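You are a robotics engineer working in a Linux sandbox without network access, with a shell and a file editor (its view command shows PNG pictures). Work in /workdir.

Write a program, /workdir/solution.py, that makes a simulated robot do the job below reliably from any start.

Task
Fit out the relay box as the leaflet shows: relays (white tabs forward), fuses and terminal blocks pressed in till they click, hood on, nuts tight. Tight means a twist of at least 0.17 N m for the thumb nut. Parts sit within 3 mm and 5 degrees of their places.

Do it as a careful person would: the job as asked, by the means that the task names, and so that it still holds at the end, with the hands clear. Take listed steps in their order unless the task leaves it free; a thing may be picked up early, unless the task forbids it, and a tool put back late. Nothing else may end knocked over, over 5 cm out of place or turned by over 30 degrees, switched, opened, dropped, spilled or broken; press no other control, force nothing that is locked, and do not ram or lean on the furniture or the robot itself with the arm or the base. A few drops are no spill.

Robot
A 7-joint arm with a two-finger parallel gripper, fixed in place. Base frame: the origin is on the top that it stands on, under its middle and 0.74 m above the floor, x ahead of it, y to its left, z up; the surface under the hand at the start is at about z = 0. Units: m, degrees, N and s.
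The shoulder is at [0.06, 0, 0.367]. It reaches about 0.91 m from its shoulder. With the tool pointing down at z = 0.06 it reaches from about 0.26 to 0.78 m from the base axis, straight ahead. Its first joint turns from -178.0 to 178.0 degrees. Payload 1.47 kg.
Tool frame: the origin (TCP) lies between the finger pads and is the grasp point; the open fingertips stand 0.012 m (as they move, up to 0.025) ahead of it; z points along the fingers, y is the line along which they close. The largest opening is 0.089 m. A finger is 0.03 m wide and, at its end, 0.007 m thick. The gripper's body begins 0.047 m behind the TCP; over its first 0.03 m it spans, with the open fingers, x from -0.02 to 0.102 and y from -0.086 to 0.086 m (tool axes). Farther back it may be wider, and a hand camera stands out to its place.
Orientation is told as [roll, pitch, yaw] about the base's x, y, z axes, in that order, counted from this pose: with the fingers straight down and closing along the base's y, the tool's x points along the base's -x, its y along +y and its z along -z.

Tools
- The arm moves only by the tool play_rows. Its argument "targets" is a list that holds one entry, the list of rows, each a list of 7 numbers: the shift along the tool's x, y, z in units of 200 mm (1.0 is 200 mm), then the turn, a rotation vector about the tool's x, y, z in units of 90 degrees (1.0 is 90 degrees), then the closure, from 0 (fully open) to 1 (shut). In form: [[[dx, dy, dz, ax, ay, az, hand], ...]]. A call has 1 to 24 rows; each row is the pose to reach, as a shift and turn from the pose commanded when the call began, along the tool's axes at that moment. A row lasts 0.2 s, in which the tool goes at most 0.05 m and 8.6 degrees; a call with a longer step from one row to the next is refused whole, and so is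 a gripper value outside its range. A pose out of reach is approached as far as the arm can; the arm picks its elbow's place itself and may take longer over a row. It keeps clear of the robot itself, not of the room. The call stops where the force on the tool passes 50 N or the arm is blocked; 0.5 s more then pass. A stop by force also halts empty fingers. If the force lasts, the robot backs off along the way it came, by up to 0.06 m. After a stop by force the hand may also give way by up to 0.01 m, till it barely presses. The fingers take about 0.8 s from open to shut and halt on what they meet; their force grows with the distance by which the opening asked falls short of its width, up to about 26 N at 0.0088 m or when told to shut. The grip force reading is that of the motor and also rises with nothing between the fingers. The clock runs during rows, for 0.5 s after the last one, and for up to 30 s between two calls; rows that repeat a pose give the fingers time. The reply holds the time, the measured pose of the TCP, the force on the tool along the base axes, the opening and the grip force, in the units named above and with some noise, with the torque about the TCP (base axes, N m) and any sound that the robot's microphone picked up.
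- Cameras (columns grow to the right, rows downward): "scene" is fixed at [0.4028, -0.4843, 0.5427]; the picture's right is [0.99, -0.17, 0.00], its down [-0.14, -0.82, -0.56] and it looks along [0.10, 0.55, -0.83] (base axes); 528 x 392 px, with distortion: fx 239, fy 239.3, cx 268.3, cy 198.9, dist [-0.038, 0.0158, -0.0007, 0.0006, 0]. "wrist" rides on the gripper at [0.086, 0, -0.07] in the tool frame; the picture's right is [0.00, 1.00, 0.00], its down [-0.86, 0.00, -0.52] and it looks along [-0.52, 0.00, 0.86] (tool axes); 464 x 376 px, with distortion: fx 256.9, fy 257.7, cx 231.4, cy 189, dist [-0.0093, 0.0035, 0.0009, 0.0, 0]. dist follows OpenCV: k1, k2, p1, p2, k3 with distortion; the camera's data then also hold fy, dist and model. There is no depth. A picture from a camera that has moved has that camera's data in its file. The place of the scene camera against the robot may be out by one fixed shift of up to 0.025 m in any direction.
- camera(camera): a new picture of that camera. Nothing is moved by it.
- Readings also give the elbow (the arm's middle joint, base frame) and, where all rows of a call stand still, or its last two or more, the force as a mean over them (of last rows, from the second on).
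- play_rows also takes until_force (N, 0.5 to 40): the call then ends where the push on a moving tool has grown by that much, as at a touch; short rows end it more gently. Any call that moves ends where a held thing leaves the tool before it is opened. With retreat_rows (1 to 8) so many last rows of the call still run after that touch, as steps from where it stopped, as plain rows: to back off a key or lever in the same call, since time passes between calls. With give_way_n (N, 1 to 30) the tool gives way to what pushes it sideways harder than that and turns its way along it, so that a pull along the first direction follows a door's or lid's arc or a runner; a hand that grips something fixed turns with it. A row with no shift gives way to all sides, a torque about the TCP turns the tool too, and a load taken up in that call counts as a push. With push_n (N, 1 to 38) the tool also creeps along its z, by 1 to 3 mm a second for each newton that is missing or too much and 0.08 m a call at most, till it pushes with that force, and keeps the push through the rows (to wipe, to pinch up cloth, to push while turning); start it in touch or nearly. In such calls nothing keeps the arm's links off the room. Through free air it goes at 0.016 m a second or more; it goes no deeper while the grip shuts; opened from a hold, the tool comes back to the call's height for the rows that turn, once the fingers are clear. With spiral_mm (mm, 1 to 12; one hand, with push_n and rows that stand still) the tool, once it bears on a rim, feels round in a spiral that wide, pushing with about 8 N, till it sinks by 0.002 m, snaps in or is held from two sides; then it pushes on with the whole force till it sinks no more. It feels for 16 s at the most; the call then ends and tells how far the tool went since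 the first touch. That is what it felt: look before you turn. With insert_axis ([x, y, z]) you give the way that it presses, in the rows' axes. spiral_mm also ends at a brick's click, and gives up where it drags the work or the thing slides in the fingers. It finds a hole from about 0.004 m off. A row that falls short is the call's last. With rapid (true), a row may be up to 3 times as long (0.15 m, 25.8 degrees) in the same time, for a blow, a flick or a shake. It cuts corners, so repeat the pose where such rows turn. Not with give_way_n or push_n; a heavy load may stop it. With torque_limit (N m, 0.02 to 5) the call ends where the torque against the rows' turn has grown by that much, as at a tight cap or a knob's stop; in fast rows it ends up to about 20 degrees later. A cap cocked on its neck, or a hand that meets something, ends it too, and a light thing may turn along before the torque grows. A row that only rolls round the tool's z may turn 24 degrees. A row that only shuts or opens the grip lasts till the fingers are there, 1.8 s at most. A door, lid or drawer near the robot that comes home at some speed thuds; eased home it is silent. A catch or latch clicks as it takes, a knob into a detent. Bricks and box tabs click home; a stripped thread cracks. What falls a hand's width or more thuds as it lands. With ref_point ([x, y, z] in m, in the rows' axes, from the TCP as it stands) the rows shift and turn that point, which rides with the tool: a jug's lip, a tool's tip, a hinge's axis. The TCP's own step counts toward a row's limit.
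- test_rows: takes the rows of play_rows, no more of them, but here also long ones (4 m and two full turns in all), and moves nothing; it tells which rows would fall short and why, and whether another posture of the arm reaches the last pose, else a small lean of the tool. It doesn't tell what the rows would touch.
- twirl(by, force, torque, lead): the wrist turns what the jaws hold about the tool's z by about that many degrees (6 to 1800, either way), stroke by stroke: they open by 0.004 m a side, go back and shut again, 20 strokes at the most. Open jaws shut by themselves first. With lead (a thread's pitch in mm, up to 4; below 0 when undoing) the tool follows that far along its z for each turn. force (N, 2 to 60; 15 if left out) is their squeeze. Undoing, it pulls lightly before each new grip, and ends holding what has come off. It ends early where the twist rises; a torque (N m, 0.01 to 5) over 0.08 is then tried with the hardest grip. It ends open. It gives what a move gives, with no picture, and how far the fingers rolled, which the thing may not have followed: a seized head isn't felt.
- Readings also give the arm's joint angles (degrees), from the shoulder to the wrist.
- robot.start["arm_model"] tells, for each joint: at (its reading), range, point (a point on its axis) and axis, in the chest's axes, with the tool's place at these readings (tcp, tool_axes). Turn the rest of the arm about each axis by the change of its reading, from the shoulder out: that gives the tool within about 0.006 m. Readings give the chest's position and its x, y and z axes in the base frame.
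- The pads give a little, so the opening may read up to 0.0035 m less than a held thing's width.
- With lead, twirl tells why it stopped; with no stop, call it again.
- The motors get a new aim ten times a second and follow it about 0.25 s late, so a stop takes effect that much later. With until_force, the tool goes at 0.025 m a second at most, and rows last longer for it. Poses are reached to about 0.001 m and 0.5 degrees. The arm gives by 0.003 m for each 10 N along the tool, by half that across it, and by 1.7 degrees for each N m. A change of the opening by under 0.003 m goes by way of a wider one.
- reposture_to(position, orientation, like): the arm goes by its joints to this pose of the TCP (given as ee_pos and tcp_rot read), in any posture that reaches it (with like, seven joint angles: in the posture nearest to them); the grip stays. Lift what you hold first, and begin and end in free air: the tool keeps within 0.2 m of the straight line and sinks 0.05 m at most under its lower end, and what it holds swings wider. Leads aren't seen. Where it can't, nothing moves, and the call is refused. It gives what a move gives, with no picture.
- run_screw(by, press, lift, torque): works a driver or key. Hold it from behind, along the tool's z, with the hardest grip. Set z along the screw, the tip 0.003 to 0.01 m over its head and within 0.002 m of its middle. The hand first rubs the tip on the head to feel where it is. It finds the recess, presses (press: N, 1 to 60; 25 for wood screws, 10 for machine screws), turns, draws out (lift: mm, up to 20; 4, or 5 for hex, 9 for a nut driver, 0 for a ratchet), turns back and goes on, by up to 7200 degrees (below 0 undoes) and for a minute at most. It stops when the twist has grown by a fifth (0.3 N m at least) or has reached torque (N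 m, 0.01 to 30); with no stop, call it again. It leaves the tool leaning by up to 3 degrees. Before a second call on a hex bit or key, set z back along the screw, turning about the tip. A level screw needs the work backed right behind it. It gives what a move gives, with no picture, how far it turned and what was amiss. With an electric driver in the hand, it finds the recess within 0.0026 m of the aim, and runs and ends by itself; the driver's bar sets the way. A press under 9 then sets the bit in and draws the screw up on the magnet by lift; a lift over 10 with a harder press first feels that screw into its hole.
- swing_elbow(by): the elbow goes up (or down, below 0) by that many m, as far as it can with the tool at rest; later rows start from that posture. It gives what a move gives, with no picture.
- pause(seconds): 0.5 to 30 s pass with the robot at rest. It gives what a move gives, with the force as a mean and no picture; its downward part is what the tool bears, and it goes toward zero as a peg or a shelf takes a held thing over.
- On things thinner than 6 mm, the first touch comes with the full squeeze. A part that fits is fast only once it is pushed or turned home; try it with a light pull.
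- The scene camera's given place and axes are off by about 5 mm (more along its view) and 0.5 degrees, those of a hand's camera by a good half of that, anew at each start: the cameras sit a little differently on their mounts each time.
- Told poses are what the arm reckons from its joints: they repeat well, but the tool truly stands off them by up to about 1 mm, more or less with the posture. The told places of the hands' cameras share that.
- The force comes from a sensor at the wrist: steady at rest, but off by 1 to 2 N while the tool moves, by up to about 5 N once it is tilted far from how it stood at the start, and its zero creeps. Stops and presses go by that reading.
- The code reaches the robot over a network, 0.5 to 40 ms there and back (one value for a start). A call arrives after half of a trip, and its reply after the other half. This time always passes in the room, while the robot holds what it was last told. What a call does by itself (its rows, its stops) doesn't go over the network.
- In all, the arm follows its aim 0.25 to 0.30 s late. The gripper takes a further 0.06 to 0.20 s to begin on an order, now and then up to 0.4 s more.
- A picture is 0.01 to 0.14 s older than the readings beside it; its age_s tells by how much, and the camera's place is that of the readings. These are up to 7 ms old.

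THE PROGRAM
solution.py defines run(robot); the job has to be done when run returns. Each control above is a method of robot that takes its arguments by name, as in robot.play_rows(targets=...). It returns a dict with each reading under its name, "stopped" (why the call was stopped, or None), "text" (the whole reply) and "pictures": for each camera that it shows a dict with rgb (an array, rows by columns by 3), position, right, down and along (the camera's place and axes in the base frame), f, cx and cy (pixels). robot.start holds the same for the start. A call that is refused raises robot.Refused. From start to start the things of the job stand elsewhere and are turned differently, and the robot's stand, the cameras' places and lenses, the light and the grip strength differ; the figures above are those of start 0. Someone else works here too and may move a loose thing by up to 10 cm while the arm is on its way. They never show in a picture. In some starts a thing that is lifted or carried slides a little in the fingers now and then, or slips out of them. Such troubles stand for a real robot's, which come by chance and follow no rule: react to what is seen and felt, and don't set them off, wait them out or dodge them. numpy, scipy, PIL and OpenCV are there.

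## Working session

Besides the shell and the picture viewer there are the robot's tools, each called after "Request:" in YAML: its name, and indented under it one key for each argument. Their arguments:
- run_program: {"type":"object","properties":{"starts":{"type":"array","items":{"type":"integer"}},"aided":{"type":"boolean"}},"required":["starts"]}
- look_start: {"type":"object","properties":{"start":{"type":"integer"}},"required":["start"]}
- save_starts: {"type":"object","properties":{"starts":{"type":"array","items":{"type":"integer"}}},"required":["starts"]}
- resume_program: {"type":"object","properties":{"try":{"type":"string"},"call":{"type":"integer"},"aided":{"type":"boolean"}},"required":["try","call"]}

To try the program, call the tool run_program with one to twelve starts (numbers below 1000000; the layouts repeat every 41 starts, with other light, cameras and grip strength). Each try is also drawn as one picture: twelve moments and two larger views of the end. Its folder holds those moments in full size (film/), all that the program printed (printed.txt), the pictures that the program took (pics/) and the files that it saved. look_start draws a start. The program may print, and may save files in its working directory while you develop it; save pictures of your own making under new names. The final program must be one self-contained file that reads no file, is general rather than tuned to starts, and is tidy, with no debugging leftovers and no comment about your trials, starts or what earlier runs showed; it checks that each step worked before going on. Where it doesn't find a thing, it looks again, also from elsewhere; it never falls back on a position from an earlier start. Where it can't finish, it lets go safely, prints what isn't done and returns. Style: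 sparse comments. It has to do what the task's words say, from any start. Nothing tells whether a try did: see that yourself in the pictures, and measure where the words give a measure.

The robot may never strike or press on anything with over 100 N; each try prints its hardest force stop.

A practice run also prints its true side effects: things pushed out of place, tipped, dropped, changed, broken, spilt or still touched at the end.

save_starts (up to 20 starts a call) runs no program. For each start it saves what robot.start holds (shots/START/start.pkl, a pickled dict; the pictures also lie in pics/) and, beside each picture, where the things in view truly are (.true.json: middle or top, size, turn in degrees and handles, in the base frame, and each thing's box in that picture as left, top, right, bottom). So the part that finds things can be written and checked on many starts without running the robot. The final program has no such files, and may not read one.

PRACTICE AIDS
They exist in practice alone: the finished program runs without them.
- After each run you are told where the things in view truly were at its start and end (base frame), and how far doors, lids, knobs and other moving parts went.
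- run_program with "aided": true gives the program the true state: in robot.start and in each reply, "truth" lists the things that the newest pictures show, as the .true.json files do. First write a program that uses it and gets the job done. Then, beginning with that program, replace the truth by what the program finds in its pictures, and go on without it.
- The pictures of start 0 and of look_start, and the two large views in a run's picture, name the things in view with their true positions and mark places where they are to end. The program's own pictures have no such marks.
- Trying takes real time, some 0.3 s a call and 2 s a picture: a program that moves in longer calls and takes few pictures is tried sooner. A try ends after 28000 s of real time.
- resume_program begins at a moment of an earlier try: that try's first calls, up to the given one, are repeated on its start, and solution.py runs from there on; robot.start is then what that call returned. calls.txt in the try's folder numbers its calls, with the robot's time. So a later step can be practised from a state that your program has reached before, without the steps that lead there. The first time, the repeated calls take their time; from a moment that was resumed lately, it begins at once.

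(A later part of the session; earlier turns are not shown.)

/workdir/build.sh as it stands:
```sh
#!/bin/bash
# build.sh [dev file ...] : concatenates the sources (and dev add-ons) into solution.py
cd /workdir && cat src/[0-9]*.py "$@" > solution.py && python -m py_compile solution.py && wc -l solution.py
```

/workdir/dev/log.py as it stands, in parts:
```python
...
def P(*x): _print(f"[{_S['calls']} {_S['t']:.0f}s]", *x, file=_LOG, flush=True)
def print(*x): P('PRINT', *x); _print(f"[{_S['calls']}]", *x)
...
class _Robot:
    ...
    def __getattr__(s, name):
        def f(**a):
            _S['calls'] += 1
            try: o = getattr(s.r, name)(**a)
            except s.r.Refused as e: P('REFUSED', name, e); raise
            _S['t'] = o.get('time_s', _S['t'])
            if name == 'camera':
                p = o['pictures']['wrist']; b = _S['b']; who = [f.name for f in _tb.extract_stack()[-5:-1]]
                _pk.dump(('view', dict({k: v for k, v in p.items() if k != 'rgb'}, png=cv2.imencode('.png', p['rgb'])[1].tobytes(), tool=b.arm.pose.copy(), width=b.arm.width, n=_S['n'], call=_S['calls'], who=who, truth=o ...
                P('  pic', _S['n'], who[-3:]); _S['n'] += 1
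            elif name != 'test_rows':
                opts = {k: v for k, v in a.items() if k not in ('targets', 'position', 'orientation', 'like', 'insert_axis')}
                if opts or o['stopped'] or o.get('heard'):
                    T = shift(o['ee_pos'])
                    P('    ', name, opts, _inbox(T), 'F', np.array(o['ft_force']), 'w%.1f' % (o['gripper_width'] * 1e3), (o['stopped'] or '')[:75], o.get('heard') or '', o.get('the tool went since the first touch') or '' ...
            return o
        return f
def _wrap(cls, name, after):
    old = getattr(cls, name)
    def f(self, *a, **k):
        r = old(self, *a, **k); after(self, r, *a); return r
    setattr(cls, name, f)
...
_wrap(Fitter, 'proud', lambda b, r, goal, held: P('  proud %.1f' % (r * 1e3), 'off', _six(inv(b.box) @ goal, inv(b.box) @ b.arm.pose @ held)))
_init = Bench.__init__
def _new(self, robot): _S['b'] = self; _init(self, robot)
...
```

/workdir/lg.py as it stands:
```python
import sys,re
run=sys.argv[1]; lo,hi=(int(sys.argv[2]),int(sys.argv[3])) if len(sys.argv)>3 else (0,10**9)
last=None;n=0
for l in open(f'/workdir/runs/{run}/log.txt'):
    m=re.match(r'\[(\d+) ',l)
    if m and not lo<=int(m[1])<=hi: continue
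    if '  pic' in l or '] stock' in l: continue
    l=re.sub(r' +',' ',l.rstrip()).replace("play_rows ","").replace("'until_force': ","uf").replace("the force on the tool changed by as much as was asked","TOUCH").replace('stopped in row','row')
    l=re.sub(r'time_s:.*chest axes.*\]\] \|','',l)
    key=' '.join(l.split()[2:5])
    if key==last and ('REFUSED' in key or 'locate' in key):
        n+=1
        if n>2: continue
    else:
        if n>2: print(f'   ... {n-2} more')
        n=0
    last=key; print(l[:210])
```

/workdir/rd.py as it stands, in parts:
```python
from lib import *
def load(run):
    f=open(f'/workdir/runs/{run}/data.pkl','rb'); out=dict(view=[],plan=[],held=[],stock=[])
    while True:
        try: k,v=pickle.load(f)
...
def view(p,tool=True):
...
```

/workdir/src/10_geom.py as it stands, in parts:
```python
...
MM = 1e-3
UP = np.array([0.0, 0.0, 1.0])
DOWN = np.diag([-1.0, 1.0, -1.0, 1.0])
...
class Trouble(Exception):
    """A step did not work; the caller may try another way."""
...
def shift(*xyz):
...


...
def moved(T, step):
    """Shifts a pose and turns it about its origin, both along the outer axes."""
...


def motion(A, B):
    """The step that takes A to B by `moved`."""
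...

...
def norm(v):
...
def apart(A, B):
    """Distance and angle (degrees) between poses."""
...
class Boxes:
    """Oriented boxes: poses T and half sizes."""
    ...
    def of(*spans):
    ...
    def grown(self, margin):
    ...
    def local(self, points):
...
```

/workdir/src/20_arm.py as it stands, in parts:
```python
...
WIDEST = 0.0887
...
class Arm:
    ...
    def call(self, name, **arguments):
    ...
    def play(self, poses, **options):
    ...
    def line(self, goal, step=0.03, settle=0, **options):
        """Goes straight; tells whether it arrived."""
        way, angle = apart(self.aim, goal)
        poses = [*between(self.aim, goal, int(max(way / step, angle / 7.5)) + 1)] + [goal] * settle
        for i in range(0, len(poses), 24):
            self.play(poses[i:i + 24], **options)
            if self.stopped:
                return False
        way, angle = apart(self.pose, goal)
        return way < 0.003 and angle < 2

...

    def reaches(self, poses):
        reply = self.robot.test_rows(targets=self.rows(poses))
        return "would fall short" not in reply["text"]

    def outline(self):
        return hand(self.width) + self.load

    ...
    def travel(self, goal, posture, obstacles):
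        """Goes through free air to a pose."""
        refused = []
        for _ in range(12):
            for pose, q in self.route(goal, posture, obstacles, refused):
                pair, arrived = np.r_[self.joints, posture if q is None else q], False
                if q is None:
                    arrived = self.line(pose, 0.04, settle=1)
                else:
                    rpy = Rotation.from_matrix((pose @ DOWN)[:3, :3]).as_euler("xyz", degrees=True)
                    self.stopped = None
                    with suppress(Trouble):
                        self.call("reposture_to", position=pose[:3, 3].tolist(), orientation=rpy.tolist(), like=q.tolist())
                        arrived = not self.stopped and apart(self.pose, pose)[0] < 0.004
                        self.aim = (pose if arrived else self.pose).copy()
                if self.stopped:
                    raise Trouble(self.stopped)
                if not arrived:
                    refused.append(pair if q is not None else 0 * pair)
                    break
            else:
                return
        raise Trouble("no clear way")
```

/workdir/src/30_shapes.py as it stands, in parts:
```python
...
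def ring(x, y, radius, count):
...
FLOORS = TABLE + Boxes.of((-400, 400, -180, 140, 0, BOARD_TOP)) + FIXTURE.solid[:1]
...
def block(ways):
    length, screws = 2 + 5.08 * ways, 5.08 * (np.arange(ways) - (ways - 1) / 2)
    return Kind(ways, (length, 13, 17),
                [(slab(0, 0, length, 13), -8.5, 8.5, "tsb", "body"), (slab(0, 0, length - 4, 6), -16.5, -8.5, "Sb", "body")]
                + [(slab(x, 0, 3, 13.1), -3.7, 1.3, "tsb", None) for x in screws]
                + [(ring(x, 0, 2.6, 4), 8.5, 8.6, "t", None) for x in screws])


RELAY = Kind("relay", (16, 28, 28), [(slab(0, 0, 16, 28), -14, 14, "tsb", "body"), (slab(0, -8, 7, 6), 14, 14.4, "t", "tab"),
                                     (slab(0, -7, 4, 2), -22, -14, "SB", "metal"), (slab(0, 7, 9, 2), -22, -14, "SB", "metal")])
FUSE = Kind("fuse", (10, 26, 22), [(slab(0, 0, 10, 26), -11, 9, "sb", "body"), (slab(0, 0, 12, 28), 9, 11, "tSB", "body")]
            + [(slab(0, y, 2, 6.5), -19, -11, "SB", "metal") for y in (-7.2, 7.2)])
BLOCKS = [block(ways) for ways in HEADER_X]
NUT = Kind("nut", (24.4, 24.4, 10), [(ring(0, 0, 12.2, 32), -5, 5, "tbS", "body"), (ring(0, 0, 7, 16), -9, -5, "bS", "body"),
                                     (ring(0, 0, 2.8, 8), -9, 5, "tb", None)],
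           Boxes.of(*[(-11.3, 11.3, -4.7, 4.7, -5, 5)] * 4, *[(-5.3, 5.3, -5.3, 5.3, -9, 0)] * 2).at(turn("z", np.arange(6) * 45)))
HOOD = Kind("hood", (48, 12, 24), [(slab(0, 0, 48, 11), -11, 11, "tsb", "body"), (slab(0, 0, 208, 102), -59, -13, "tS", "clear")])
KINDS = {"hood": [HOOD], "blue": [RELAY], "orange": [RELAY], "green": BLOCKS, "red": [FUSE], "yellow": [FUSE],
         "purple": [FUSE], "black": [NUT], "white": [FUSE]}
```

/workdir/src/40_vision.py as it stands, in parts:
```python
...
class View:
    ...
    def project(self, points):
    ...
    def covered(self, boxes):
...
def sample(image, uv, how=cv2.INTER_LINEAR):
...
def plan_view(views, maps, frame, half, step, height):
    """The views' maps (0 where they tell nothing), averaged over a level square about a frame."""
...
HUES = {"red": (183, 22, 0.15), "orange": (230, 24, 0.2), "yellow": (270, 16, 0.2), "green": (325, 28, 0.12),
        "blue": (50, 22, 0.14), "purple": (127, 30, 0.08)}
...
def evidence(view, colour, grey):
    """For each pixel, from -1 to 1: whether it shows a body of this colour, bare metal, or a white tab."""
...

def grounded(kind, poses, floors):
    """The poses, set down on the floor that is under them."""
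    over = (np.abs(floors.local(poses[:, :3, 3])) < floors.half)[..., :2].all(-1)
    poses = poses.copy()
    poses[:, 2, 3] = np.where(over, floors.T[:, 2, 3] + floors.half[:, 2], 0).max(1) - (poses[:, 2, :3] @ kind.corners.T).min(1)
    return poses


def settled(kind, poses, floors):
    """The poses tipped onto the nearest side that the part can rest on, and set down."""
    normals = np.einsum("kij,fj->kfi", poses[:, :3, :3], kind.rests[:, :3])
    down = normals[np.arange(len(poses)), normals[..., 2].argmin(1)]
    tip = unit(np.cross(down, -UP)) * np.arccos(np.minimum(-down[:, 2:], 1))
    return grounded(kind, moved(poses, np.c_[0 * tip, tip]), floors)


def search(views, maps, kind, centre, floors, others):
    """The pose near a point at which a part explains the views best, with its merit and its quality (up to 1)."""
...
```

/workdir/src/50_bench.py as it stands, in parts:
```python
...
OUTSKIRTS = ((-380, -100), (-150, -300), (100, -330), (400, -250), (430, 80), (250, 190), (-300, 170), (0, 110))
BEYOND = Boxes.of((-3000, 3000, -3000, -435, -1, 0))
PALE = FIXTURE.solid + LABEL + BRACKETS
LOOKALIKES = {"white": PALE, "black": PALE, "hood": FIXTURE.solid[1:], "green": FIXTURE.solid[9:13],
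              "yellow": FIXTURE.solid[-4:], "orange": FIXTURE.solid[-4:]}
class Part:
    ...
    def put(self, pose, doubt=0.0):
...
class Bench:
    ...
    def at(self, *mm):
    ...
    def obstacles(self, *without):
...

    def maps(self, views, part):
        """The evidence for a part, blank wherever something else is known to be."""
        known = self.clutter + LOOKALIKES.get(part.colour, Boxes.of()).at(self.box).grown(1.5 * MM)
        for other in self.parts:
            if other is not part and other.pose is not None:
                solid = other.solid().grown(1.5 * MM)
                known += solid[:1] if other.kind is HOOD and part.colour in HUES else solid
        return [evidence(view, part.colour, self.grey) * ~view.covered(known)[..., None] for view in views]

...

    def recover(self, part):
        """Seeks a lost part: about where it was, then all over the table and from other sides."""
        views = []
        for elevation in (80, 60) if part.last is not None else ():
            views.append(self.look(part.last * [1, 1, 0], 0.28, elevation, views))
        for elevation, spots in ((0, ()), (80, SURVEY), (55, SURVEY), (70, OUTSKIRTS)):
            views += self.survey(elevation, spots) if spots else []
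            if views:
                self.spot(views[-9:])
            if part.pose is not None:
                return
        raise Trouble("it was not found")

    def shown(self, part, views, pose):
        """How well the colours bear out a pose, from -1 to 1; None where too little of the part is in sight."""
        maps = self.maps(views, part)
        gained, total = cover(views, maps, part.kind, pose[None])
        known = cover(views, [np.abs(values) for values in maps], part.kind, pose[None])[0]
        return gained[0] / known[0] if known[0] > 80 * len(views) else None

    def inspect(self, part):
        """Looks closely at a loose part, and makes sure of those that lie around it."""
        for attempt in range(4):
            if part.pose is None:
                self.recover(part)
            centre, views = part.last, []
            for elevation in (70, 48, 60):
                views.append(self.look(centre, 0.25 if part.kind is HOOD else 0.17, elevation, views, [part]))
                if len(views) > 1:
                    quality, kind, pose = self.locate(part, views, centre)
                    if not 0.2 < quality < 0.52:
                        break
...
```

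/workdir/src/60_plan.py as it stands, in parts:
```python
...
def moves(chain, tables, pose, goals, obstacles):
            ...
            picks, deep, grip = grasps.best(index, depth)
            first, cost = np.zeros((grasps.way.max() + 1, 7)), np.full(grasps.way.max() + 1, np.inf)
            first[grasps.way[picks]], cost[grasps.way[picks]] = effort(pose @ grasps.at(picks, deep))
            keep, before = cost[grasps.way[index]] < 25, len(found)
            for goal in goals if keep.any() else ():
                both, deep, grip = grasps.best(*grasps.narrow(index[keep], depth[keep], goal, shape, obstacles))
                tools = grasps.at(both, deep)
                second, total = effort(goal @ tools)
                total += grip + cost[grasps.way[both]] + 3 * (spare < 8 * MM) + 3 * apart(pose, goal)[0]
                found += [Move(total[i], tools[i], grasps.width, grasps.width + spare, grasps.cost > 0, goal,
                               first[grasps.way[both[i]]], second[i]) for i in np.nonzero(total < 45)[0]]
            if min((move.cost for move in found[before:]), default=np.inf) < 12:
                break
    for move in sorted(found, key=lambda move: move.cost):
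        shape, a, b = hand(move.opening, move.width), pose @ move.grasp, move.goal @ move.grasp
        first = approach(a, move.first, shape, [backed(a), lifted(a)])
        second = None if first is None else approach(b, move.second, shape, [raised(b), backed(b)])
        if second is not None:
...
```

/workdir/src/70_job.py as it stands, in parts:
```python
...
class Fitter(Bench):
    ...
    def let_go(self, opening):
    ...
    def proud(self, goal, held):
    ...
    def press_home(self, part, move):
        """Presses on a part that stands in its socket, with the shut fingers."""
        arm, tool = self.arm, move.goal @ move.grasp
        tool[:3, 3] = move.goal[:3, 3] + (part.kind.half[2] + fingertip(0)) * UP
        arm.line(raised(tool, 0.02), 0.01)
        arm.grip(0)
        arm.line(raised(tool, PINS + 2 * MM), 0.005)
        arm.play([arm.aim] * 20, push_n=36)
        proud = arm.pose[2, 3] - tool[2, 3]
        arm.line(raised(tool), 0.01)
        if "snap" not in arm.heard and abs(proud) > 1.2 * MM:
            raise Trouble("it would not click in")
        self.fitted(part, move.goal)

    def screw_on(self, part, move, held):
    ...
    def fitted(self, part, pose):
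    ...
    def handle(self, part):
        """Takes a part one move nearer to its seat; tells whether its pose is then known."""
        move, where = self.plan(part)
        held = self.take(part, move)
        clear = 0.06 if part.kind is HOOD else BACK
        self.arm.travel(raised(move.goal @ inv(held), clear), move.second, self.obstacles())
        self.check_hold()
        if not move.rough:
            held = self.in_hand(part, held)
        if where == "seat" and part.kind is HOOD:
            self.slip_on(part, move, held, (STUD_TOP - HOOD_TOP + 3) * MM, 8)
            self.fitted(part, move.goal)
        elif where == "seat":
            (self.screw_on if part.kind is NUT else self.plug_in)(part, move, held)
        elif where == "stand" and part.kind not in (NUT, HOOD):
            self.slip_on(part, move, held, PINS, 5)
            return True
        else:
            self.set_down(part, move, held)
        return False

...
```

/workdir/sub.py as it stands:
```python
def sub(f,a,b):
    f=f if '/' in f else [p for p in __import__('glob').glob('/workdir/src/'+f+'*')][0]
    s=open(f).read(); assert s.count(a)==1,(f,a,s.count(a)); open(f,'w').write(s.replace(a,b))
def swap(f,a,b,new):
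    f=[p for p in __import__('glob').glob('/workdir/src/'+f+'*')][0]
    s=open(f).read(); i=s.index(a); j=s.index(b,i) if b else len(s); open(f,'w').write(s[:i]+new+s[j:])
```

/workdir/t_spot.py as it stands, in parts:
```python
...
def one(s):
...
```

```bash
cd /workdir; export OMP_NUM_THREADS=1 OPENBLAS_NUM_THREADS=1; python - <<'E'
from sub import *
swap('40','def grounded(','def settled(','''def grounded(kind, poses, floors):
    """The poses, lowered or raised till the part touches a floor."""
    corners = kind.corners @ poses[:, :3, :3].swapaxes(1, 2) + poses[:, None, :3, 3]
    over = (np.abs(floors.local(corners)) < floors.half - 2 * MM)[..., :2].all(-1)
    depth = np.where(over, floors.T[:, 2, 3] + floors.half[:, 2], 0).max(-1) - corners[..., 2]
    return shift(depth.max(1)[:, None] * UP) @ poses


''')
sub('30','''+ [(ring(x, 0, 2.6, 4), 8.5, 8.6, "t", None) for x in screws])''','''+ [(ring(x, 0, 2.2, 4), 8.5, 8.6, "t", "tab") for x in screws])''')
swap('20','    def reaches(','    def outline(','''    def swing(self, pose, q):
        """Goes by the joints or, where that is refused, by rows along the same curve; tells whether it arrived."""
        rpy = Rotation.from_matrix((pose @ DOWN)[:3, :3]).as_euler("xyz", degrees=True)
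        self.stopped = None
        with suppress(Trouble):
            self.call("reposture_to", position=pose[:3, 3].tolist(), orientation=rpy.tolist(), like=q.tolist())
            arrived = not self.stopped and apart(self.pose, pose)[0] < 0.004
            self.aim = (pose if arrived else self.pose).copy()
            return arrived
        curve = self.chain.pose(np.linspace(self.joints, q, 400))
        curve = moved(curve, np.linspace(motion(curve[0], self.aim), motion(curve[-1], pose), 400))
        way, angle = apart(curve[:-1], curve[1:])
        rows = np.cumsum(np.maximum(way / 0.035, angle / 6)).astype(int)
        poses = [*curve[1:-1][np.diff(rows) > 0], pose, pose]
        for i in range(0, len(poses), 24):
            if "would fall short" in self.robot.test_rows(targets=self.rows(poses[i:i + 24]))["text"]:
                return False
            self.play(poses[i:i + 24])
            if self.stopped or apart(self.aim, poses[i:i + 24][-1])[0] > 0.004:
                return False
        return True

''')
swap('20','''                pair, arrived = np.r_''','''                if self.stopped:
                    raise Trouble(self.stopped)''','''                pair = np.r_[self.joints, posture if q is None else q]
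                arrived = self.line(pose, 0.04, settle=1) if q is None else self.swing(pose, q)
''')
sub('60','''                total += grip + cost[grasps.way[both]] + 3 * (spare < 8 * MM) + 3 * apart(pose, goal)[0]
''','''                total += (grip + cost[grasps.way[both]] + 3 * (spare < 8 * MM) + 3 * apart(pose, goal)[0]
                          + np.abs(second - first[grasps.way[both]])[:, 4] / 70)
''')
sub('50','BEYOND = Boxes.of((-3000, 3000, -3000, -435, -1, 0))','BEYOND = Boxes.of((-3000, 3000, -3000, -435, -1, 0), (-3000, 3000, 335, 500, -1, 60))')
swap('50','    def maps(','    def recover(','''    def floors(self, part):
        hood = self.parts[0]
        return FLOORS.at(self.box) + (Boxes.of() if hood is part or hood.pose is None else hood.solid()[1:])

    def aloft(self, part, points):
        """Whether points lie over the box or the hood."""
        floors = self.floors(part)[2:]
        return (np.abs(floors.local(points)) < floors.half)[..., :2].all(-1).any(-1)

    def maps(self, views, part, aloft=False):
        """The evidence for a part, blank wherever something else is known to be."""
        lookalikes = LOOKALIKES.get(part.colour, Boxes.of())
        known = self.clutter + (Boxes.of() if aloft and lookalikes is PALE else lookalikes).at(self.box).grown(1.5 * MM)
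        for other in self.parts:
            if other is not part and other.pose is not None and not (aloft and part.kind is NUT and other.kind in PLUGS):
                solid = other.solid().grown(1.5 * MM)
                known += solid[:1] if other.kind is HOOD and (aloft or part.colour in HUES) else solid
        return [evidence(view, part.colour, self.grey) * ~view.covered(known)[..., None] for view in views]

    def locate(self, part, views, centre):
        """Seeks a part about a point; gives the quality, kind and pose."""
        maps, floors, others = self.maps(views, part, self.aloft(part, centre)), self.floors(part), self.obstacles(part)
        taken = [other.kind for other in self.parts if other.seat is not None and other.colour == "green"]
        found = []
        for _ in range(3):
            found += [(*search(views, maps, kind, centre, floors, others), kind) for kind in KINDS[part.colour] if kind not in taken]
            pose, _, quality, kind = max(found, key=lambda one: one[1])
            if quality < 0.15 or norm(pose[:3, 3] - centre) < (0.012 if quality > 0.6 else 0.006):
                break
            centre = pose[:3, 3]
        return quality, kind, pose

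    def candidates(self, views, part, aloft):
        """Points where the views show a patch of the part's colour, each with the nearest of those views."""
        maps = [values[..., 0] for values in self.maps(views, part, aloft)]
        heights = (75,) if part.kind is HOOD else (36, 50, 64, 82) if aloft else (8, 18, 32)
        plans = [plan_view(views, maps, self.box @ shift(0.05, -0.08, 0), 0.48, 0.003, height * MM) for height in heights]
        score = np.array([cv2.GaussianBlur(plan, (0, 0), 1.3) - np.maximum(cv2.blur(plan, (27, 27)) + 0.4, 0)
                          for plan, _ in plans]).ravel()
        points = np.array([points for _, points in plans]).reshape(-1, 3)
        score *= self.aloft(part, points) == aloft
        for _ in range(5):
            if score.max() < 0.15:
                break
            centre = points[score.argmax()]
            score[norm((points - centre)[:, :2]) < 0.025] = 0
            near = [view for view, values in zip(views, maps) if sample(cv2.blur(values * view.free, (5, 5)), view.project(centre)) > 0]
            if near:
                yield centre, sorted(near, key=lambda view: norm(view.eye - centre))[:3]

    def spot(self, views, parts=None):
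        """Seeks the lost parts in the views; one that has been dropped may also lie on the box or the hood."""
        for part in parts or self.parts:
            best = 0.25 if part.last is None else 0.36, None, None
            for aloft in (False, True)[:1 + (part.last is not None)]:
                if part.pose is None and best[0] < 0.45:
                    for centre, near in self.candidates(views, part, aloft):
                        best = max(best, self.locate(part, near, centre), key=lambda found: found[0])
                        if best[0] > 0.45:
                            break
            if best[1] is not None:
                part.kind = best[1]
                part.put(best[2], 3 * MM)

''')
sub('50','''        maps = self.maps(views, part)
        gained''','''        maps = self.maps(views, part, self.aloft(part, pose[:3, 3]))
        gained''')
sub('30','KINDS = {','PLUGS = [RELAY, FUSE, *BLOCKS]\nKINDS = {')
swap('70','''        for attempt in range(4):
            arm.call("twirl"''','''        self.fitted(part, move.goal)
        self.let_go(move.opening + 0.004)''','''        for attempt in range(5):
            arm.call("twirl", by=1800, force=15, torque=0.25, lead=1.0)
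            arm.aim, arm.closure = arm.pose.copy(), 1 - arm.width / WIDEST
            if arm.stopped:
                break
        self.proud(move.goal, held)
''')
sub('70','''part.kind not in (NUT, HOOD):
            self.slip_on''','''part.kind in PLUGS:
            self.slip_on''')
sub('dev/log.py',"except s.r.Refused as e: P('REFUSED', name, e); raise","except s.r.Refused as e: P('REFUSED', name, e, _S['b'].arm.joints, np.array(a.get('like', []))); raise")
sub('dev/log.py',"(o['stopped'] or '')[:75],","(o['stopped'] or '')[:300 if name == 'twirl' else 75],")
sub('dev/log.py',"o['text'].replace('\\n', ' | ')[:900] if name == 'twirl' else '')","[o.get('fingers rolled'), o.get('strokes')] if name == 'twirl' else '')")
sub('dev/log.py',"            elif name != 'test_rows':","            elif name == 'test_rows': P('  test', o['text'][:200].replace('\\n', ' '), _S['b'].arm.joints)\n            else:")
sub('dev/log.py',"_init = Bench","""def _swing(a, r, pose, q):
    if not r or np.abs(a.joints - q).max() > 45: P('  swing', r, a.joints.round(), q.round())
_wrap(Arm, 'swing', _swing)
_init = Bench""")
E
timeout 550 python t_spot.py | sed 's/| [a-z]* fuse as fuse q0.[6-9][0-9] e[23].[0-9] lean [0-9/]* //g'; ./build.sh dev/log.py
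```

```text
2 35s  n15 minq 0.69
6 37s | clear hood as hood q0.52 e2.6 lean 0/0 | thumb nut as nut q0.76 e3.2 lean 50/49  n15 minq 0.52
9 40s  n15 minq 0.57
10 37s  n15 minq 0.53
11 34s | blue relay as relay q0.55 e4.0 lean 53/56  n14 minq 0.55
19 36s | red fuse as fuse q0.56 e3.8 lean 90/82 | yellow fuse as fuse q0.50 e2.2 lean 87/87  n15 minq 0.50
21 33s | orange relay as relay q0.53 e3.0 lean 59/59  n15 minq 0.53
27 33s  n15 minq 0.63
28 33s  n15 minq 0.62
31 35s | thumb nut as nut q0.80 e2.8 lean 52/52  n15 minq 0.56
34 32s | five-way terminal block as 5 q0.69 e2.5 lean 0/0  n15 minq 0.64
38 31s | four-way terminal block as 4 q0.67 e2.8 lean 0/0  n15 minq 0.63
1736 solution.py
```

Request:
run_program:
  starts: [42,43,45,46,47,49]
  aided: true

```text
start 42: the program ran to its end; ended at 1384 s after 715 calls; force stops 0; side effects: none; picture: runs/016_start42/film.png
truly, at the start (base frame, m): clear hood middle [0.268, 0.293, 0.044], turned 149.0 degrees; blue relay middle [0.605, -0.12, 0.021], turned 61.0 degrees; orange relay middle [0.59, -0.211, 0.026], turned -93.0 degrees; orange relay middle [0.706, -0.186, 0.018], turned 42.0 degrees; blue relay middle [0.48, 0.144, 0.026], turned -130.0 degrees; red fuse middle [0.449, -0.334, 0.005], turned -56.0 degrees; yellow fuse middle [0.697, -0.112, 0.013], turned 99.0 degrees; purple fuse middle [0.567, 0.07, 0.013], turned 104.0 degrees; white fuse middle [0.215, -0.041, 0.005], turned 93.0 degrees; six-way terminal block middle [0.499, -0.011, 0.021], turned -153.0 degrees; three-way terminal block middle [0.657, -0.141, 0.021], turned 167.0 degrees; five-way terminal block middle [0.46, -0.078, 0.021], turned 155.0 degrees; four-way terminal block middle [0.592, -0.052, 0.021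], turned -138.0 degrees; thumb nut middle [0.176, 0.187, 0.015], turned -163.0 degrees; thumb nut middle [0.272, 0.053, 0.015], turned -171.0 degrees; address label middle [0.66, -0.358, 0.075], turned -45.0 degrees
truly, at the end (base frame, m): clear hood middle [0.407, 0.097, 0.063], turned 135.0 degrees; blue relay middle [0.464, 0.077, 0.047], turned -45.0 degrees; orange relay middle [0.439, 0.103, 0.047], turned -45.0 degrees; orange relay middle [0.414, 0.128, 0.047], turned -45.0 degrees; blue relay middle [0.388, 0.154, 0.047], turned -45.0 degrees; red fuse middle [0.356, 0.121, 0.044], turned -45.0 degrees; yellow fuse middle [0.381, 0.096, 0.044], turned 135.0 degrees; purple fuse middle [0.406, 0.07, 0.044], turned 135.0 degrees; white fuse middle [0.432, 0.045, 0.044], turned -45.0 degrees; six-way terminal block middle [0.305, 0.101, 0.042], turned -45.0 degrees; three-way terminal block middle [0.343, 0.063, 0.042], turned 135.0 degrees; five-way terminal block middle [0.379, 0.027, 0.042], turned 135.0 degrees; four-way terminal block middle [0.415, -0.009, 0.042], turned 135.0 degrees; thumb nut middle [0.346, 0.159, 0.082], turned 175.0 degrees; thumb nut middle [0.469, 0.036, 0.082], turned 52.0 degrees; relay box base middle [0.396, 0.085, 0.047], turned -45.0 degrees
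[173] red fuse: it is no longer where it was
[556] 6-way block: it would not go on
[715] The relay box is fitted out.

start 43: the program ran to its end; ended at 1222 s after 620 calls; force stops 0; side effects: none; picture: runs/016_start43/film.png
truly, at the start (base frame, m): clear hood middle [0.311, 0.205, 0.044], turned -45.0 degrees; blue relay middle [0.355, -0.209, 0.018], turned -107.0 degrees; orange relay middle [0.396, -0.122, 0.026], turned 75.0 degrees; orange relay middle [0.441, -0.134, 0.026], turned -58.0 degrees; blue relay middle [0.742, -0.219, 0.026], turned -174.0 degrees; red fuse middle [0.649, -0.309, 0.013], turned 99.0 degrees; yellow fuse middle [0.583, -0.279, 0.018], turned -159.0 degrees; purple fuse middle [0.501, -0.271, 0.013], turned 9.0 degrees; white fuse middle [0.705, -0.334, 0.011], turned 178.0 degrees; six-way terminal block middle [0.764, -0.117, 0.021], turned 40.0 degrees; three-way terminal block middle [0.394, -0.211, 0.007], turned -53.0 degrees; five-way terminal block middle [0.482, -0.219, 0.021], turned -45.0 degrees; four-way terminal block middle [0.552, -0.339, 0.013], turned -74.0 degrees; thumb nut middle [0.282, -0.035, 0.015], turned 58.0 degrees; thumb nut middle [0.382, 0.25, 0.015], turned 44.0 degrees
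truly, at the end (base frame, m): clear hood middle [0.479, 0.026, 0.063], turned -44.0 degrees; blue relay middle [0.458, 0.083, 0.047], turned -45.0 degrees; orange relay middle [0.484, 0.057, 0.047], turned -45.0 degrees; orange relay middle [0.509, 0.032, 0.047], turned -45.0 degrees; blue relay middle [0.535, 0.006, 0.047], turned -45.0 degrees; red fuse middle [0.426, 0.051, 0.044], turned 135.0 degrees; yellow fuse middle [0.451, 0.025, 0.044], turned 135.0 degrees; purple fuse middle [0.477, 0.0, 0.044], turned -45.0 degrees; white fuse middle [0.502, -0.026, 0.044], turned -45.0 degrees; six-way terminal block middle [0.376, 0.03, 0.042], turned -45.0 degrees; three-way terminal block middle [0.413, -0.008, 0.042], turned -45.0 degrees; five-way terminal block middle [0.449, -0.044, 0.042], turned -45.0 degrees; four-way terminal block middle [0.485, -0.08, 0.042], turned -45.0 degrees; thumb nut middle [0.444, 0.085, 0.082], turned 129.0 degrees; thumb nut middle [0.54, -0.035, 0.082], turned 127.0 degrees; relay box base middle [0.466, 0.014, 0.047], turned -45.0 degrees
[268] purple fuse: it would not go on
[528] hood: it would not go on
[620] The relay box is fitted out.

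start 45: the program ran to its end; ended at 1190 s after 528 calls; force stops 0; side effects: none; picture: runs/016_start45/film.png
truly, at the start (base frame, m): clear hood middle [0.336, 0.156, 0.044], turned 133.0 degrees; blue relay middle [0.603, -0.25, 0.026], turned -79.0 degrees; orange relay middle [0.746, -0.093, 0.026], turned -71.0 degrees; blue relay middle [0.441, -0.21, 0.026], turned -156.0 degrees; red fuse middle [0.76, -0.356, 0.013], turned -142.0 degrees; yellow fuse middle [0.447, -0.125, 0.013], turned -111.0 degrees; white fuse middle [0.674, -0.042, 0.013], turned 59.0 degrees; six-way terminal block middle [0.54, -0.368, 0.013], turned -87.0 degrees; three-way terminal block middle [0.631, 0.004, 0.021], turned 15.0 degrees; five-way terminal block middle [0.387, -0.073, 0.021], turned 109.0 degrees; four-way terminal block middle [0.485, -0.163, 0.021], turned 42.0 degrees; thumb nut middle [0.416, 0.195, 0.015], turned 159.0 degrees; thumb nut middle [0.381, -0.221, 0.007], turned 45.0 degrees; relay box base middle [0.537, -0.057, 0.047], turned -45.0 degrees; relay kit board middle [0.523, -0.071, 0.009], turned -45.0 degrees; relay box leaflet middle [0.713, 0.119, 0.133], turned -45.0 degrees
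truly, at the end (base frame, m): clear hood middle [0.548, -0.044, 0.063], turned 135.0 degrees; blue relay middle [0.606, -0.064, 0.047], turned -45.0 degrees; orange relay middle [0.555, -0.014, 0.047], turned -45.0 degrees; orange relay middle [0.58, -0.039, 0.047], turned -45.0 degrees; blue relay middle [0.529, 0.012, 0.047], turned -45.0 degrees; red fuse middle [0.497, -0.02, 0.044], turned -45.0 degrees; yellow fuse middle [0.522, -0.046, 0.044], turned -45.0 degrees; purple fuse middle [0.547, -0.071, 0.044], turned -45.0 degrees; white fuse middle [0.573, -0.097, 0.044], turned -45.0 degrees; six-way terminal block middle [0.446, -0.041, 0.042], turned -45.0 degrees; three-way terminal block middle [0.484, -0.078, 0.042], turned 135.0 degrees; five-way terminal block middle [0.52, -0.115, 0.042], turned 135.0 degrees; four-way terminal block middle [0.556, -0.151, 0.042], turned -45.0 degrees; thumb nut middle [0.487, 0.017, 0.082], turned 86.0 degrees; thumb nut middle [0.61, -0.106, 0.082], turned -147.0 degrees; relay box base middle [0.537, -0.057, 0.047], turned -45.0 degrees
truly, parts that move: brown mailer left inner wall turns from 90 (shut) to 0 (open) degrees: 0 at the start, 0 to 0 on the way, 0 at the end
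[528] The relay box is fitted out.

start 46: the program ran to its end; ended at 1424 s after 721 calls; force stops 1, the hardest at 50 N; side effects: none; picture: runs/016_start46/film.png
truly, at the start (base frame, m): clear hood middle [0.276, 0.24, 0.044], turned -45.0 degrees; blue relay middle [0.509, -0.158, 0.026], turned 167.0 degrees; orange relay middle [0.41, -0.14, 0.026], turned 100.0 degrees; orange relay middle [0.702, -0.237, 0.026], turned 91.0 degrees; blue relay middle [0.642, -0.232, 0.026], turned -115.0 degrees; red fuse middle [0.497, 0.154, 0.013], turned 73.0 degrees; yellow fuse middle [0.231, -0.094, 0.005], turned -35.0 degrees; purple fuse middle [0.444, -0.196, 0.013], turned -170.0 degrees; white fuse middle [0.659, -0.052, 0.013], turned 31.0 degrees; six-way terminal block middle [0.74, -0.18, 0.021], turned 146.0 degrees; three-way terminal block middle [0.75, -0.072, 0.021], turned 85.0 degrees; five-way terminal block middle [0.518, -0.335, 0.007], turned 136.0 degrees; four-way terminal block middle [0.591, 0.045, 0.021], turned -62.0 degrees; thumb nut middle [0.214, 0.062, 0.015], turned -140.0 degrees; thumb nut middle [0.248, 0.035, 0.015], turned 21.0 degrees; address label middle [0.696, -0.393, 0.075], turned -45.0 degrees
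truly, at the end (base frame, m): clear hood middle [0.444, 0.061, 0.063], turned -45.0 degrees; blue relay middle [0.5, 0.041, 0.047], turned -45.0 degrees; orange relay middle [0.449, 0.092, 0.047], turned -45.0 degrees; orange relay middle [0.475, 0.066, 0.047], turned -45.0 degrees; blue relay middle [0.424, 0.117, 0.047], turned -45.0 degrees; red fuse middle [0.392, 0.085, 0.044], turned 135.0 degrees; yellow fuse middle [0.417, 0.06, 0.044], turned -45.0 degrees; purple fuse middle [0.442, 0.034, 0.044], turned 135.0 degrees; white fuse middle [0.468, 0.009, 0.044], turned -45.0 degrees; six-way terminal block middle [0.341, 0.065, 0.042], turned 135.0 degrees; three-way terminal block middle [0.379, 0.027, 0.042], turned 135.0 degrees; five-way terminal block middle [0.415, -0.009, 0.042], turned -45.0 degrees; four-way terminal block middle [0.451, -0.045, 0.042], turned -45.0 degrees; thumb nut middle [0.382, 0.123, 0.082], turned -36.0 degrees; thumb nut middle [0.505, -0.001, 0.082], turned 57.0 degrees; relay box base middle [0.432, 0.049, 0.047], turned -45.0 degrees
[319] white fuse: it would not go on
[377] white fuse: it would not go on
[429] white fuse: it is no longer where it was
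[493] 5-way block: the held thing left the tool; the commanded pose is now the measured one
[681] black nut: stopped in row 8: the force on the tool passed its limit at 50 N (the readings are from after the stop); the commanded pose is now the measured one
[721] The relay box is fitted out.

start 47: the program ran to its end; ended at 633 s after 411 calls; force stops 0; side effects: none; picture: runs/016_start47/film.png
truly, at the start (base frame, m): clear hood middle [0.625, -0.365, 0.044], turned 180.0 degrees; blue relay middle [0.197, -0.2, 0.026], turned 175.0 degrees; orange relay middle [0.316, -0.448, 0.026], turned -44.0 degrees; orange relay middle [0.296, -0.187, 0.026], turned -74.0 degrees; blue relay middle [0.152, -0.253, 0.026], turned 168.0 degrees; red fuse middle [0.25, -0.288, 0.016], turned -4.0 degrees; yellow fuse middle [0.378, -0.203, 0.013], turned -24.0 degrees; purple fuse middle [0.216, -0.262, 0.013], turned -179.0 degrees; white fuse middle [0.194, -0.453, 0.013], turned 142.0 degrees; six-way terminal block middle [0.065, -0.472, 0.021], turned -78.0 degrees; three-way terminal block middle [0.184, -0.052, 0.013], turned 134.0 degrees; five-way terminal block middle [0.419, -0.438, 0.021], turned -11.0 degrees; thumb nut middle [0.518, -0.205, 0.015], turned 81.0 degrees; thumb nut middle [0.471, -0.154, 0.011], turned -76.0 degrees; relay box base middle [0.38, -0.34, 0.047], turned 180.0 degrees; relay kit board middle [0.38, -0.32, 0.009], turned -180.0 degrees
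truly, at the end (base frame, m): clear hood middle [0.625, -0.365, 0.044], turned -180.0 degrees; blue relay middle [0.327, -0.383, 0.047], turned 180.0 degrees; orange relay middle [0.363, -0.384, 0.048], turned -180.0 degrees; orange relay middle [0.399, -0.383, 0.047], turned -180.0 degrees; blue relay middle [0.435, -0.383, 0.047], turned -180.0 degrees; red fuse middle [0.25, -0.288, 0.016], turned -4.0 degrees; yellow fuse middle [0.398, -0.338, 0.044], turned 0.0 degrees; purple fuse middle [0.362, -0.338, 0.044], turned 0.0 degrees; white fuse middle [0.326, -0.338, 0.044], turned -180.0 degrees; six-way terminal block middle [0.065, -0.472, 0.021], turned -78.0 degrees; three-way terminal block middle [0.184, -0.052, 0.013], turned 134.0 degrees; thumb nut middle [0.518, -0.205, 0.015], turned 81.0 degrees; thumb nut middle [0.471, -0.153, 0.011], turned -76.0 degrees; relay box base middle [0.38, -0.34, 0.047], turned -180.0 degrees; relay kit board middle [0.38, -0.32, 0.009], turned -180.0 degrees; relay box leaflet middle [0.399, -0.592, 0.133], turned -179.0 degrees
[65] blue relay: the held thing left the tool; the commanded pose is now the measured one
[139] red fuse: no clear way
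[145] red fuse: no clear way
[152] red fuse: no clear way
[158] red fuse: no clear way
[178] yellow fuse: stopped in row 4: the held thing left the tool; the commanded pose is now the measured one
[259] purple fuse: no clear way
[295] purple fuse: stopped in row 1: the held thing left the tool; the commanded pose is now the measured one
[391] red fuse: no clear way
[397] red fuse: no clear way
[404] red fuse: no clear way
[410] red fuse: no clear way
[411] Not fitted: hood, 5-way block, 4-way block, 6-way block, 3-way block, red fuse, black nut, black nut

start 49: the program ran to its end; ended at 529 s after 331 calls; force stops 0; side effects: none; picture: runs/016_start49/film.png
truly, at the start (base frame, m): clear hood middle [0.276, 0.24, 0.044], turned -45.0 degrees; blue relay middle [0.444, -0.168, 0.026], turned 31.0 degrees; orange relay middle [0.64, -0.224, 0.026], turned 77.0 degrees; orange relay middle [0.639, -0.145, 0.026], turned -64.0 degrees; blue relay middle [0.683, -0.211, 0.026], turned -130.0 degrees; red fuse middle [0.547, -0.177, 0.013], turned 55.0 degrees; yellow fuse middle [0.674, -0.295, 0.01], turned 135.0 degrees; purple fuse middle [0.747, -0.099, 0.013], turned -110.0 degrees; white fuse middle [0.588, -0.218, 0.013], turned -146.0 degrees; six-way terminal block middle [0.576, 0.066, 0.021], turned 170.0 degrees; three-way terminal block middle [0.329, -0.063, 0.021], turned -48.0 degrees; five-way terminal block middle [0.575, -0.298, 0.021], turned 82.0 degrees; four-way terminal block middle [0.339, -0.018, 0.021], turned -86.0 degrees; thumb nut middle [0.195, -0.09, 0.007], turned 41.0 degrees; thumb nut middle [0.27, 0.027, 0.015], turned -92.0 degrees; relay box leaflet middle [0.606, 0.225, 0.133], turned -45.0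 degrees
truly, at the end (base frame, m): clear hood middle [0.276, 0.24, 0.044], turned -45.0 degrees; blue relay middle [0.501, 0.042, 0.047], turned -45.0 degrees; orange relay middle [0.45, 0.093, 0.047], turned -45.0 degrees; orange relay middle [0.475, 0.067, 0.047], turned -45.0 degrees; blue relay middle [0.424, 0.118, 0.047], turned -45.0 degrees; red fuse middle [0.392, 0.086, 0.044], turned -45.0 degrees; yellow fuse middle [0.666, -0.303, 0.005], turned 36.0 degrees; purple fuse middle [0.443, 0.035, 0.044], turned -45.0 degrees; white fuse middle [0.468, 0.009, 0.044], turned -45.0 degrees; six-way terminal block middle [0.576, 0.066, 0.021], turned 170.0 degrees; three-way terminal block middle [0.329, -0.063, 0.021], turned -48.0 degrees; five-way terminal block middle [0.575, -0.298, 0.021], turned 82.0 degrees; four-way terminal block middle [0.339, -0.018, 0.021], turned -86.0 degrees; thumb nut middle [0.195, -0.09, 0.007], turned 41.0 degrees; thumb nut middle [0.27, 0.027, 0.015], turned -92.0 degrees; address label middle [0.696, -0.393, 0.075], turned -45.0 degrees
[164] yellow fuse: the grasp missed
[173] yellow fuse: no way to grasp it
[178] yellow fuse: no way to grasp it
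[189] yellow fuse: no way to grasp it
[216] purple fuse: it is no longer where it was
[315] yellow fuse: no way to grasp it
[320] yellow fuse: no way to grasp it
[325] yellow fuse: no way to grasp it
[330] yellow fuse: no way to grasp it
[331] Not fitted: hood, 4-way block, 6-way block, 3-way block, 5-way block, yellow fuse, black nut, black nut
```

```bash
cd /workdir; cp solution.py keep_016.py; for s in 42 43 45 46; do grep -h "twirl" runs/016_start$s/log.txt | sed "s/{'by.*1.0}//" | cut -c1-330; done; python lg.py 016_start43 545 585
```

```text
[682 1094s]      twirl  [-87.2  16.8 106.9] F [-0.1 -0.3  0.1] w37.3    [1210.0, 7]
[683 1155s]      twirl  [-86.9  17.1 104.6] F [-0.3  0.   0.1] w37.6    [900.0, 6]
[684 1177s]      twirl  [-86.8  17.2 104.2] F [-0.2 -0.3  0. ] w37.6 the twist at the wrist rose to the torque asked for   [85.0, 3]
[710 1276s]      twirl  [ 86.6  17.5 108.5] F [-0.1  0.1 -0.2] w37.6    [910.0, 6]
[711 1336s]      twirl  [ 86.3  17.7 105.7] F [-0.2  0.  -0.1] w37.6    [900.0, 6]
[712 1379s]      twirl  [ 86.   17.4 104.5] F [-0.3  0.1 -0.3] w37.6 the twist at the wrist rose to the torque asked for   [364.0, 5]
[591 1015s]      twirl  [-85.6  18.8 114. ] F [ 0.  -0.2  0.4] w0.0 the grip shut on nothing   [310.0, 2]
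[615 1111s]      twirl  [ 86.4  16.5 111.1] F [ 0.2 -0.1  0.4] w37.8    [1080.0, 7]
[616 1172s]      twirl  [ 86.9  16.6 109.1] F [ 0.3 -0.2  0. ] w37.8    [900.0, 6]
[617 1216s]      twirl  [ 86.9  16.6 107.8] F [ 0.1 -0.3  0.4] w37.8 the twist at the wrist rose to the torque asked for   [363.0, 5]
[498 891s]      twirl  [ 86.6  17.1 112.1] F [ 0.4 -0.4  0.8] w37.3    [1110.0, 7]
[499 952s]      twirl  [ 86.2  16.4 108.3] F [ 0.5 -0.3  1. ] w37.5    [900.0, 6]
[500 996s]      twirl  [ 86.3  16.7 107.4] F [ 0.6 -0.4  1. ] w37.5 the twist at the wrist rose to the torque asked for   [362.0, 5]
[523 1090s]      twirl  [-88.4  17.2 107.8] F [ 0.5 -0.8  1.1] w38.1    [1080.0, 7]
[524 1151s]      twirl  [-88.2  16.8 105. ] F [ 0.6 -0.4  1.3] w38.1    [900.0, 6]
[525 1185s]      twirl  [-88.1  16.9 104.5] F [ 0.3 -0.1  1.1] w38.3 the twist at the wrist rose to the torque asked for   [182.0, 4]
[657 1084s]      twirl  [-86.7  16.9 107.5] F [0.2 0.  0.4] w37.4    [1210.0, 7]
[658 1144s]      twirl  [-86.8  16.2 103.6] F [ 0.4 -0.2  0.6] w37.4    [920.0, 6]
[659 1190s]      twirl  [-86.8  16.9 101.7] F [ 0.1 -0.4  0.4] w37.1 the twist at the wrist rose to the torque asked for   [243.0, 5]
[716 1334s]      twirl  [ 87.2  16.9 107.8] F [ 0.1 -0.2  0.5] w37.4    [1110.0, 7]
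[717 1394s]      twirl  [ 87.6  16.4 105.5] F [ 0.4 -0.2  0.3] w37.4    [900.0, 6]
[718 1418s]      twirl  [ 87.5  16.9 105.2] F [ 0.1 -0.1  0.4] w37.4 the twist at the wrist rose to the torque asked for   [133.0, 3]
[546 896s] shown hood 0.86 s0.48 [-0.6 -0.6 -0. -0. -0. -0.2]
[548 900s] {uf4} [ 161.3 -262.1 84.1] F [ 0.4 -0.2 0.4] w20.5
[550 902s] took w12.2 [-0.2 0. -0.2 0.1 -0.1 -0.1]
[554 907s] in hand [ 2.1 -0. -3.6 1.5 0.1 0.1] w12.2
[556 912s] {uf3} [ -0.6 17.5 119.2] F [ 0.9 -1.1 -1.8] w12.2 row 5: TOUCH; th
[557 913s] pause {'seconds': 0.8} [ -0.6 17.5 118.8] F [ 0.4 -0.6 -1.4] w12.2
[557 913s] proud 16.2 off [ 1.3 0.1 16.2 0.1 -0.1 -0. ]
[558 931s] {'push_n': 8, 'spiral_mm': 4} [ -1.4 17. 106.6] F [ -4.1 -11.1 8.6] w12.2 [-0.0019, 0.0002, -0.0013]
[558 931s] proud 4.0 off [ 0.5 -0.3 4. 0.6 0. -0.9]
[560 932s] in hand [ 0.2 0.1 1.6 -1.4 0.1 -0.2] w12.2
[562 936s] {uf3} [ -1.2 18. 120.1] F [ 0.2 -0.2 -1.3] w12.2
[563 938s] {uf3} [ -1.7 17.4 107.6] F [ 0.5 -0.3 -1.4] w12.2 row 9: TOUCH; th
[564 939s] pause {'seconds': 0.8} [ -1.6 17.5 107.7] F [ 0.2 -0.3 -1.5] w12.2
[564 939s] proud 3.6 off [ 0.5 0.4 3.6 0. -0.3 -0. ]
[565 956s] {'push_n': 8, 'spiral_mm': 4} [ -0.3 16.4 105.5] F [ 4.4 -2. 6.1] w12.5 [-0.0007, -0.0012, -0.0011]
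[565 956s] proud 1.4 off [ 2. -0.6 1.4 0.3 -0.5 1.4]
[573 968s] locate black nut q0.68 [ -96.3 -164.7 17.1] lean 0 2 from 1
[573 968s] PLAN black nut seat c8 w24+8 tilt 0/0 [ -96.3 -164.7 17.1] -> [-87. 17. 84.]
[577 976s] shown black nut 0.86 s0.57 [ 0. 0.2 0. 0. -0. -0. ]
[579 980s] {uf4} [ -96.1 -164.5 37.9] F [ 0.1 -0.1 0.3] w32.3
[581 982s] took w24.0 [-0.1 0. 0.1 -0.1 -0. -0.2]
[583 984s] REFUSED reposture_to it found no way there; nothing moved [-64.7 11.6 64.1 149.8 156.5 -26.9 -52.9] [ 25.5 2.1 -11.6 150.1 1. 27.8 -2. ]
[584 984s] test every row is in reach [-64.7 11.6 64.1 149.8 156.5 -26.9 -52.9]
[585 989s] swing True [ -41. 55. 77. 125. 115. -62. -122.] [ 25. 2. -12. 150. 1. 28. -2.]
```

```bash
cd /workdir; grep -h "in hand" runs/016*/log.txt | grep -v "\[0. 0. 0. 0. 0. 0.\]" | wc -l;  grep -h "in hand" runs/016*/log.txt | wc -l; grep -c REFUSED runs/016*/log.txt; grep -h "swing\| test" runs/016*/log.txt | cut -c1-170 | head -20; python - <<'E'
from rd import *
d=load('016_start42'); h=d['held'][0]; print([t for t in d['view'][h['n']]['truth'] if 'relay' in t['name']][:2])
E
```

```text
28
141
runs/016_start42/log.txt:9
runs/016_start43/log.txt:5
runs/016_start45/log.txt:2
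runs/016_start46/log.txt:9
runs/016_start47/log.txt:5
runs/016_start49/log.txt:3
[159 257s]   test every row is in reach [-44.1  60.8  -1.2  57.1   8.   98.6   9.9]
[160 261s]   swing True [ 64.  39. -64. 138.  48. -10.  11.] [ 21.  25. -14. 127.  84. -34. -38.]
[216 333s]   test every row is in reach [-40.   43.8  -1.8  87.9   3.2  85.7   1.9]
[217 337s]   swing True [ 53.  35. -50. 126.  95. -16. -39.] [ -8.  25.  18. 125.  81. -45. -42.]
[349 520s]   test every row is in reach [-23.3  -6.2  -5.8 171.3  22.9 -33.4  -8.8]
[383 572s]   test every row is in reach [ -92.9   43.    69.5  145.6  -54.7   52.7 -135.9]
[385 578s]   test every row is in reach [-104.6   22.4   81.1  167.1  -33.    33.8   -5.3]
[386 581s]   swing True [-123.   53.   80.  168.  -76.   59.   54.] [-89. -10.  85. 173.  34.  25. -18.]
[399 597s]   test every row is in reach [  -8.2    6.9  -36.2  157.3 -151.8  -31.5   17. ]
[401 603s]   test every row is in reach [  -9.1   24.5  -58.4  138.9 -114.   -27.7  102.9]
[402 603s]   swing True [  -9.   24.  -58.  139. -114.  -28.  103.] [-72.   4.  21. 160.   8.   1. -14.]
[427 633s]   test every row is in reach [-49.1  38.4  -0.4  98.9  -2.5  84.6  -3.3]
[428 638s]   swing True [ 80.  40. -75. 144.  49.  -2.  14.] [ 26.  20. -14. 128.  99. -33. -50.]
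[585 893s]   test every row is in reach [ -96.2   28.4   21.   126.2   60.3   47.9 -142.1]
[587 899s]   test every row is in reach [-55.2  29.6  13.1 119.6  55.8  43.6  29.7]
[675 1022s]   test every row is in reach [ -4.2  12.7  71.5 151.2 153.1 -27.4 -94.7]
[676 1025s]   swing True [ -26.   39.   72.  132.  127.  -48. -113.] [ 28.  -4.   1. 158.   0.  26.  14.]
[703 1204s]   test every row is in reach [ -94.5  -21.3   94.6  154.1 -136.5  -31.8   46.5]
[704 1210s]   swing True [-126.  -62.  104.  113. -112.  -68.  144.] [ -4.   9.   9. 141.  -3.  30.  22.]
[203 335s]   test every row is in reach [-49.   47.5   0.5  81.2  -2.8  88.4  -2.8]
[{'name': 'blue relay', 'centre': [0.365, -0.223, 0.048], 'size': [0.016, 0.028, 0.036], 'yaw': 6.0, 'tilt': 90, 'foot_top_z': [0.04, 0.056]}, {'name': 'orange relay', 'centre': [0.59, -0.211, 0.026], 'size': [0.016, 0.028, 0.036], 'yaw': -93.0, 'tilt': 0, 'foot_top_z': [0.008, 0.044]}]
```

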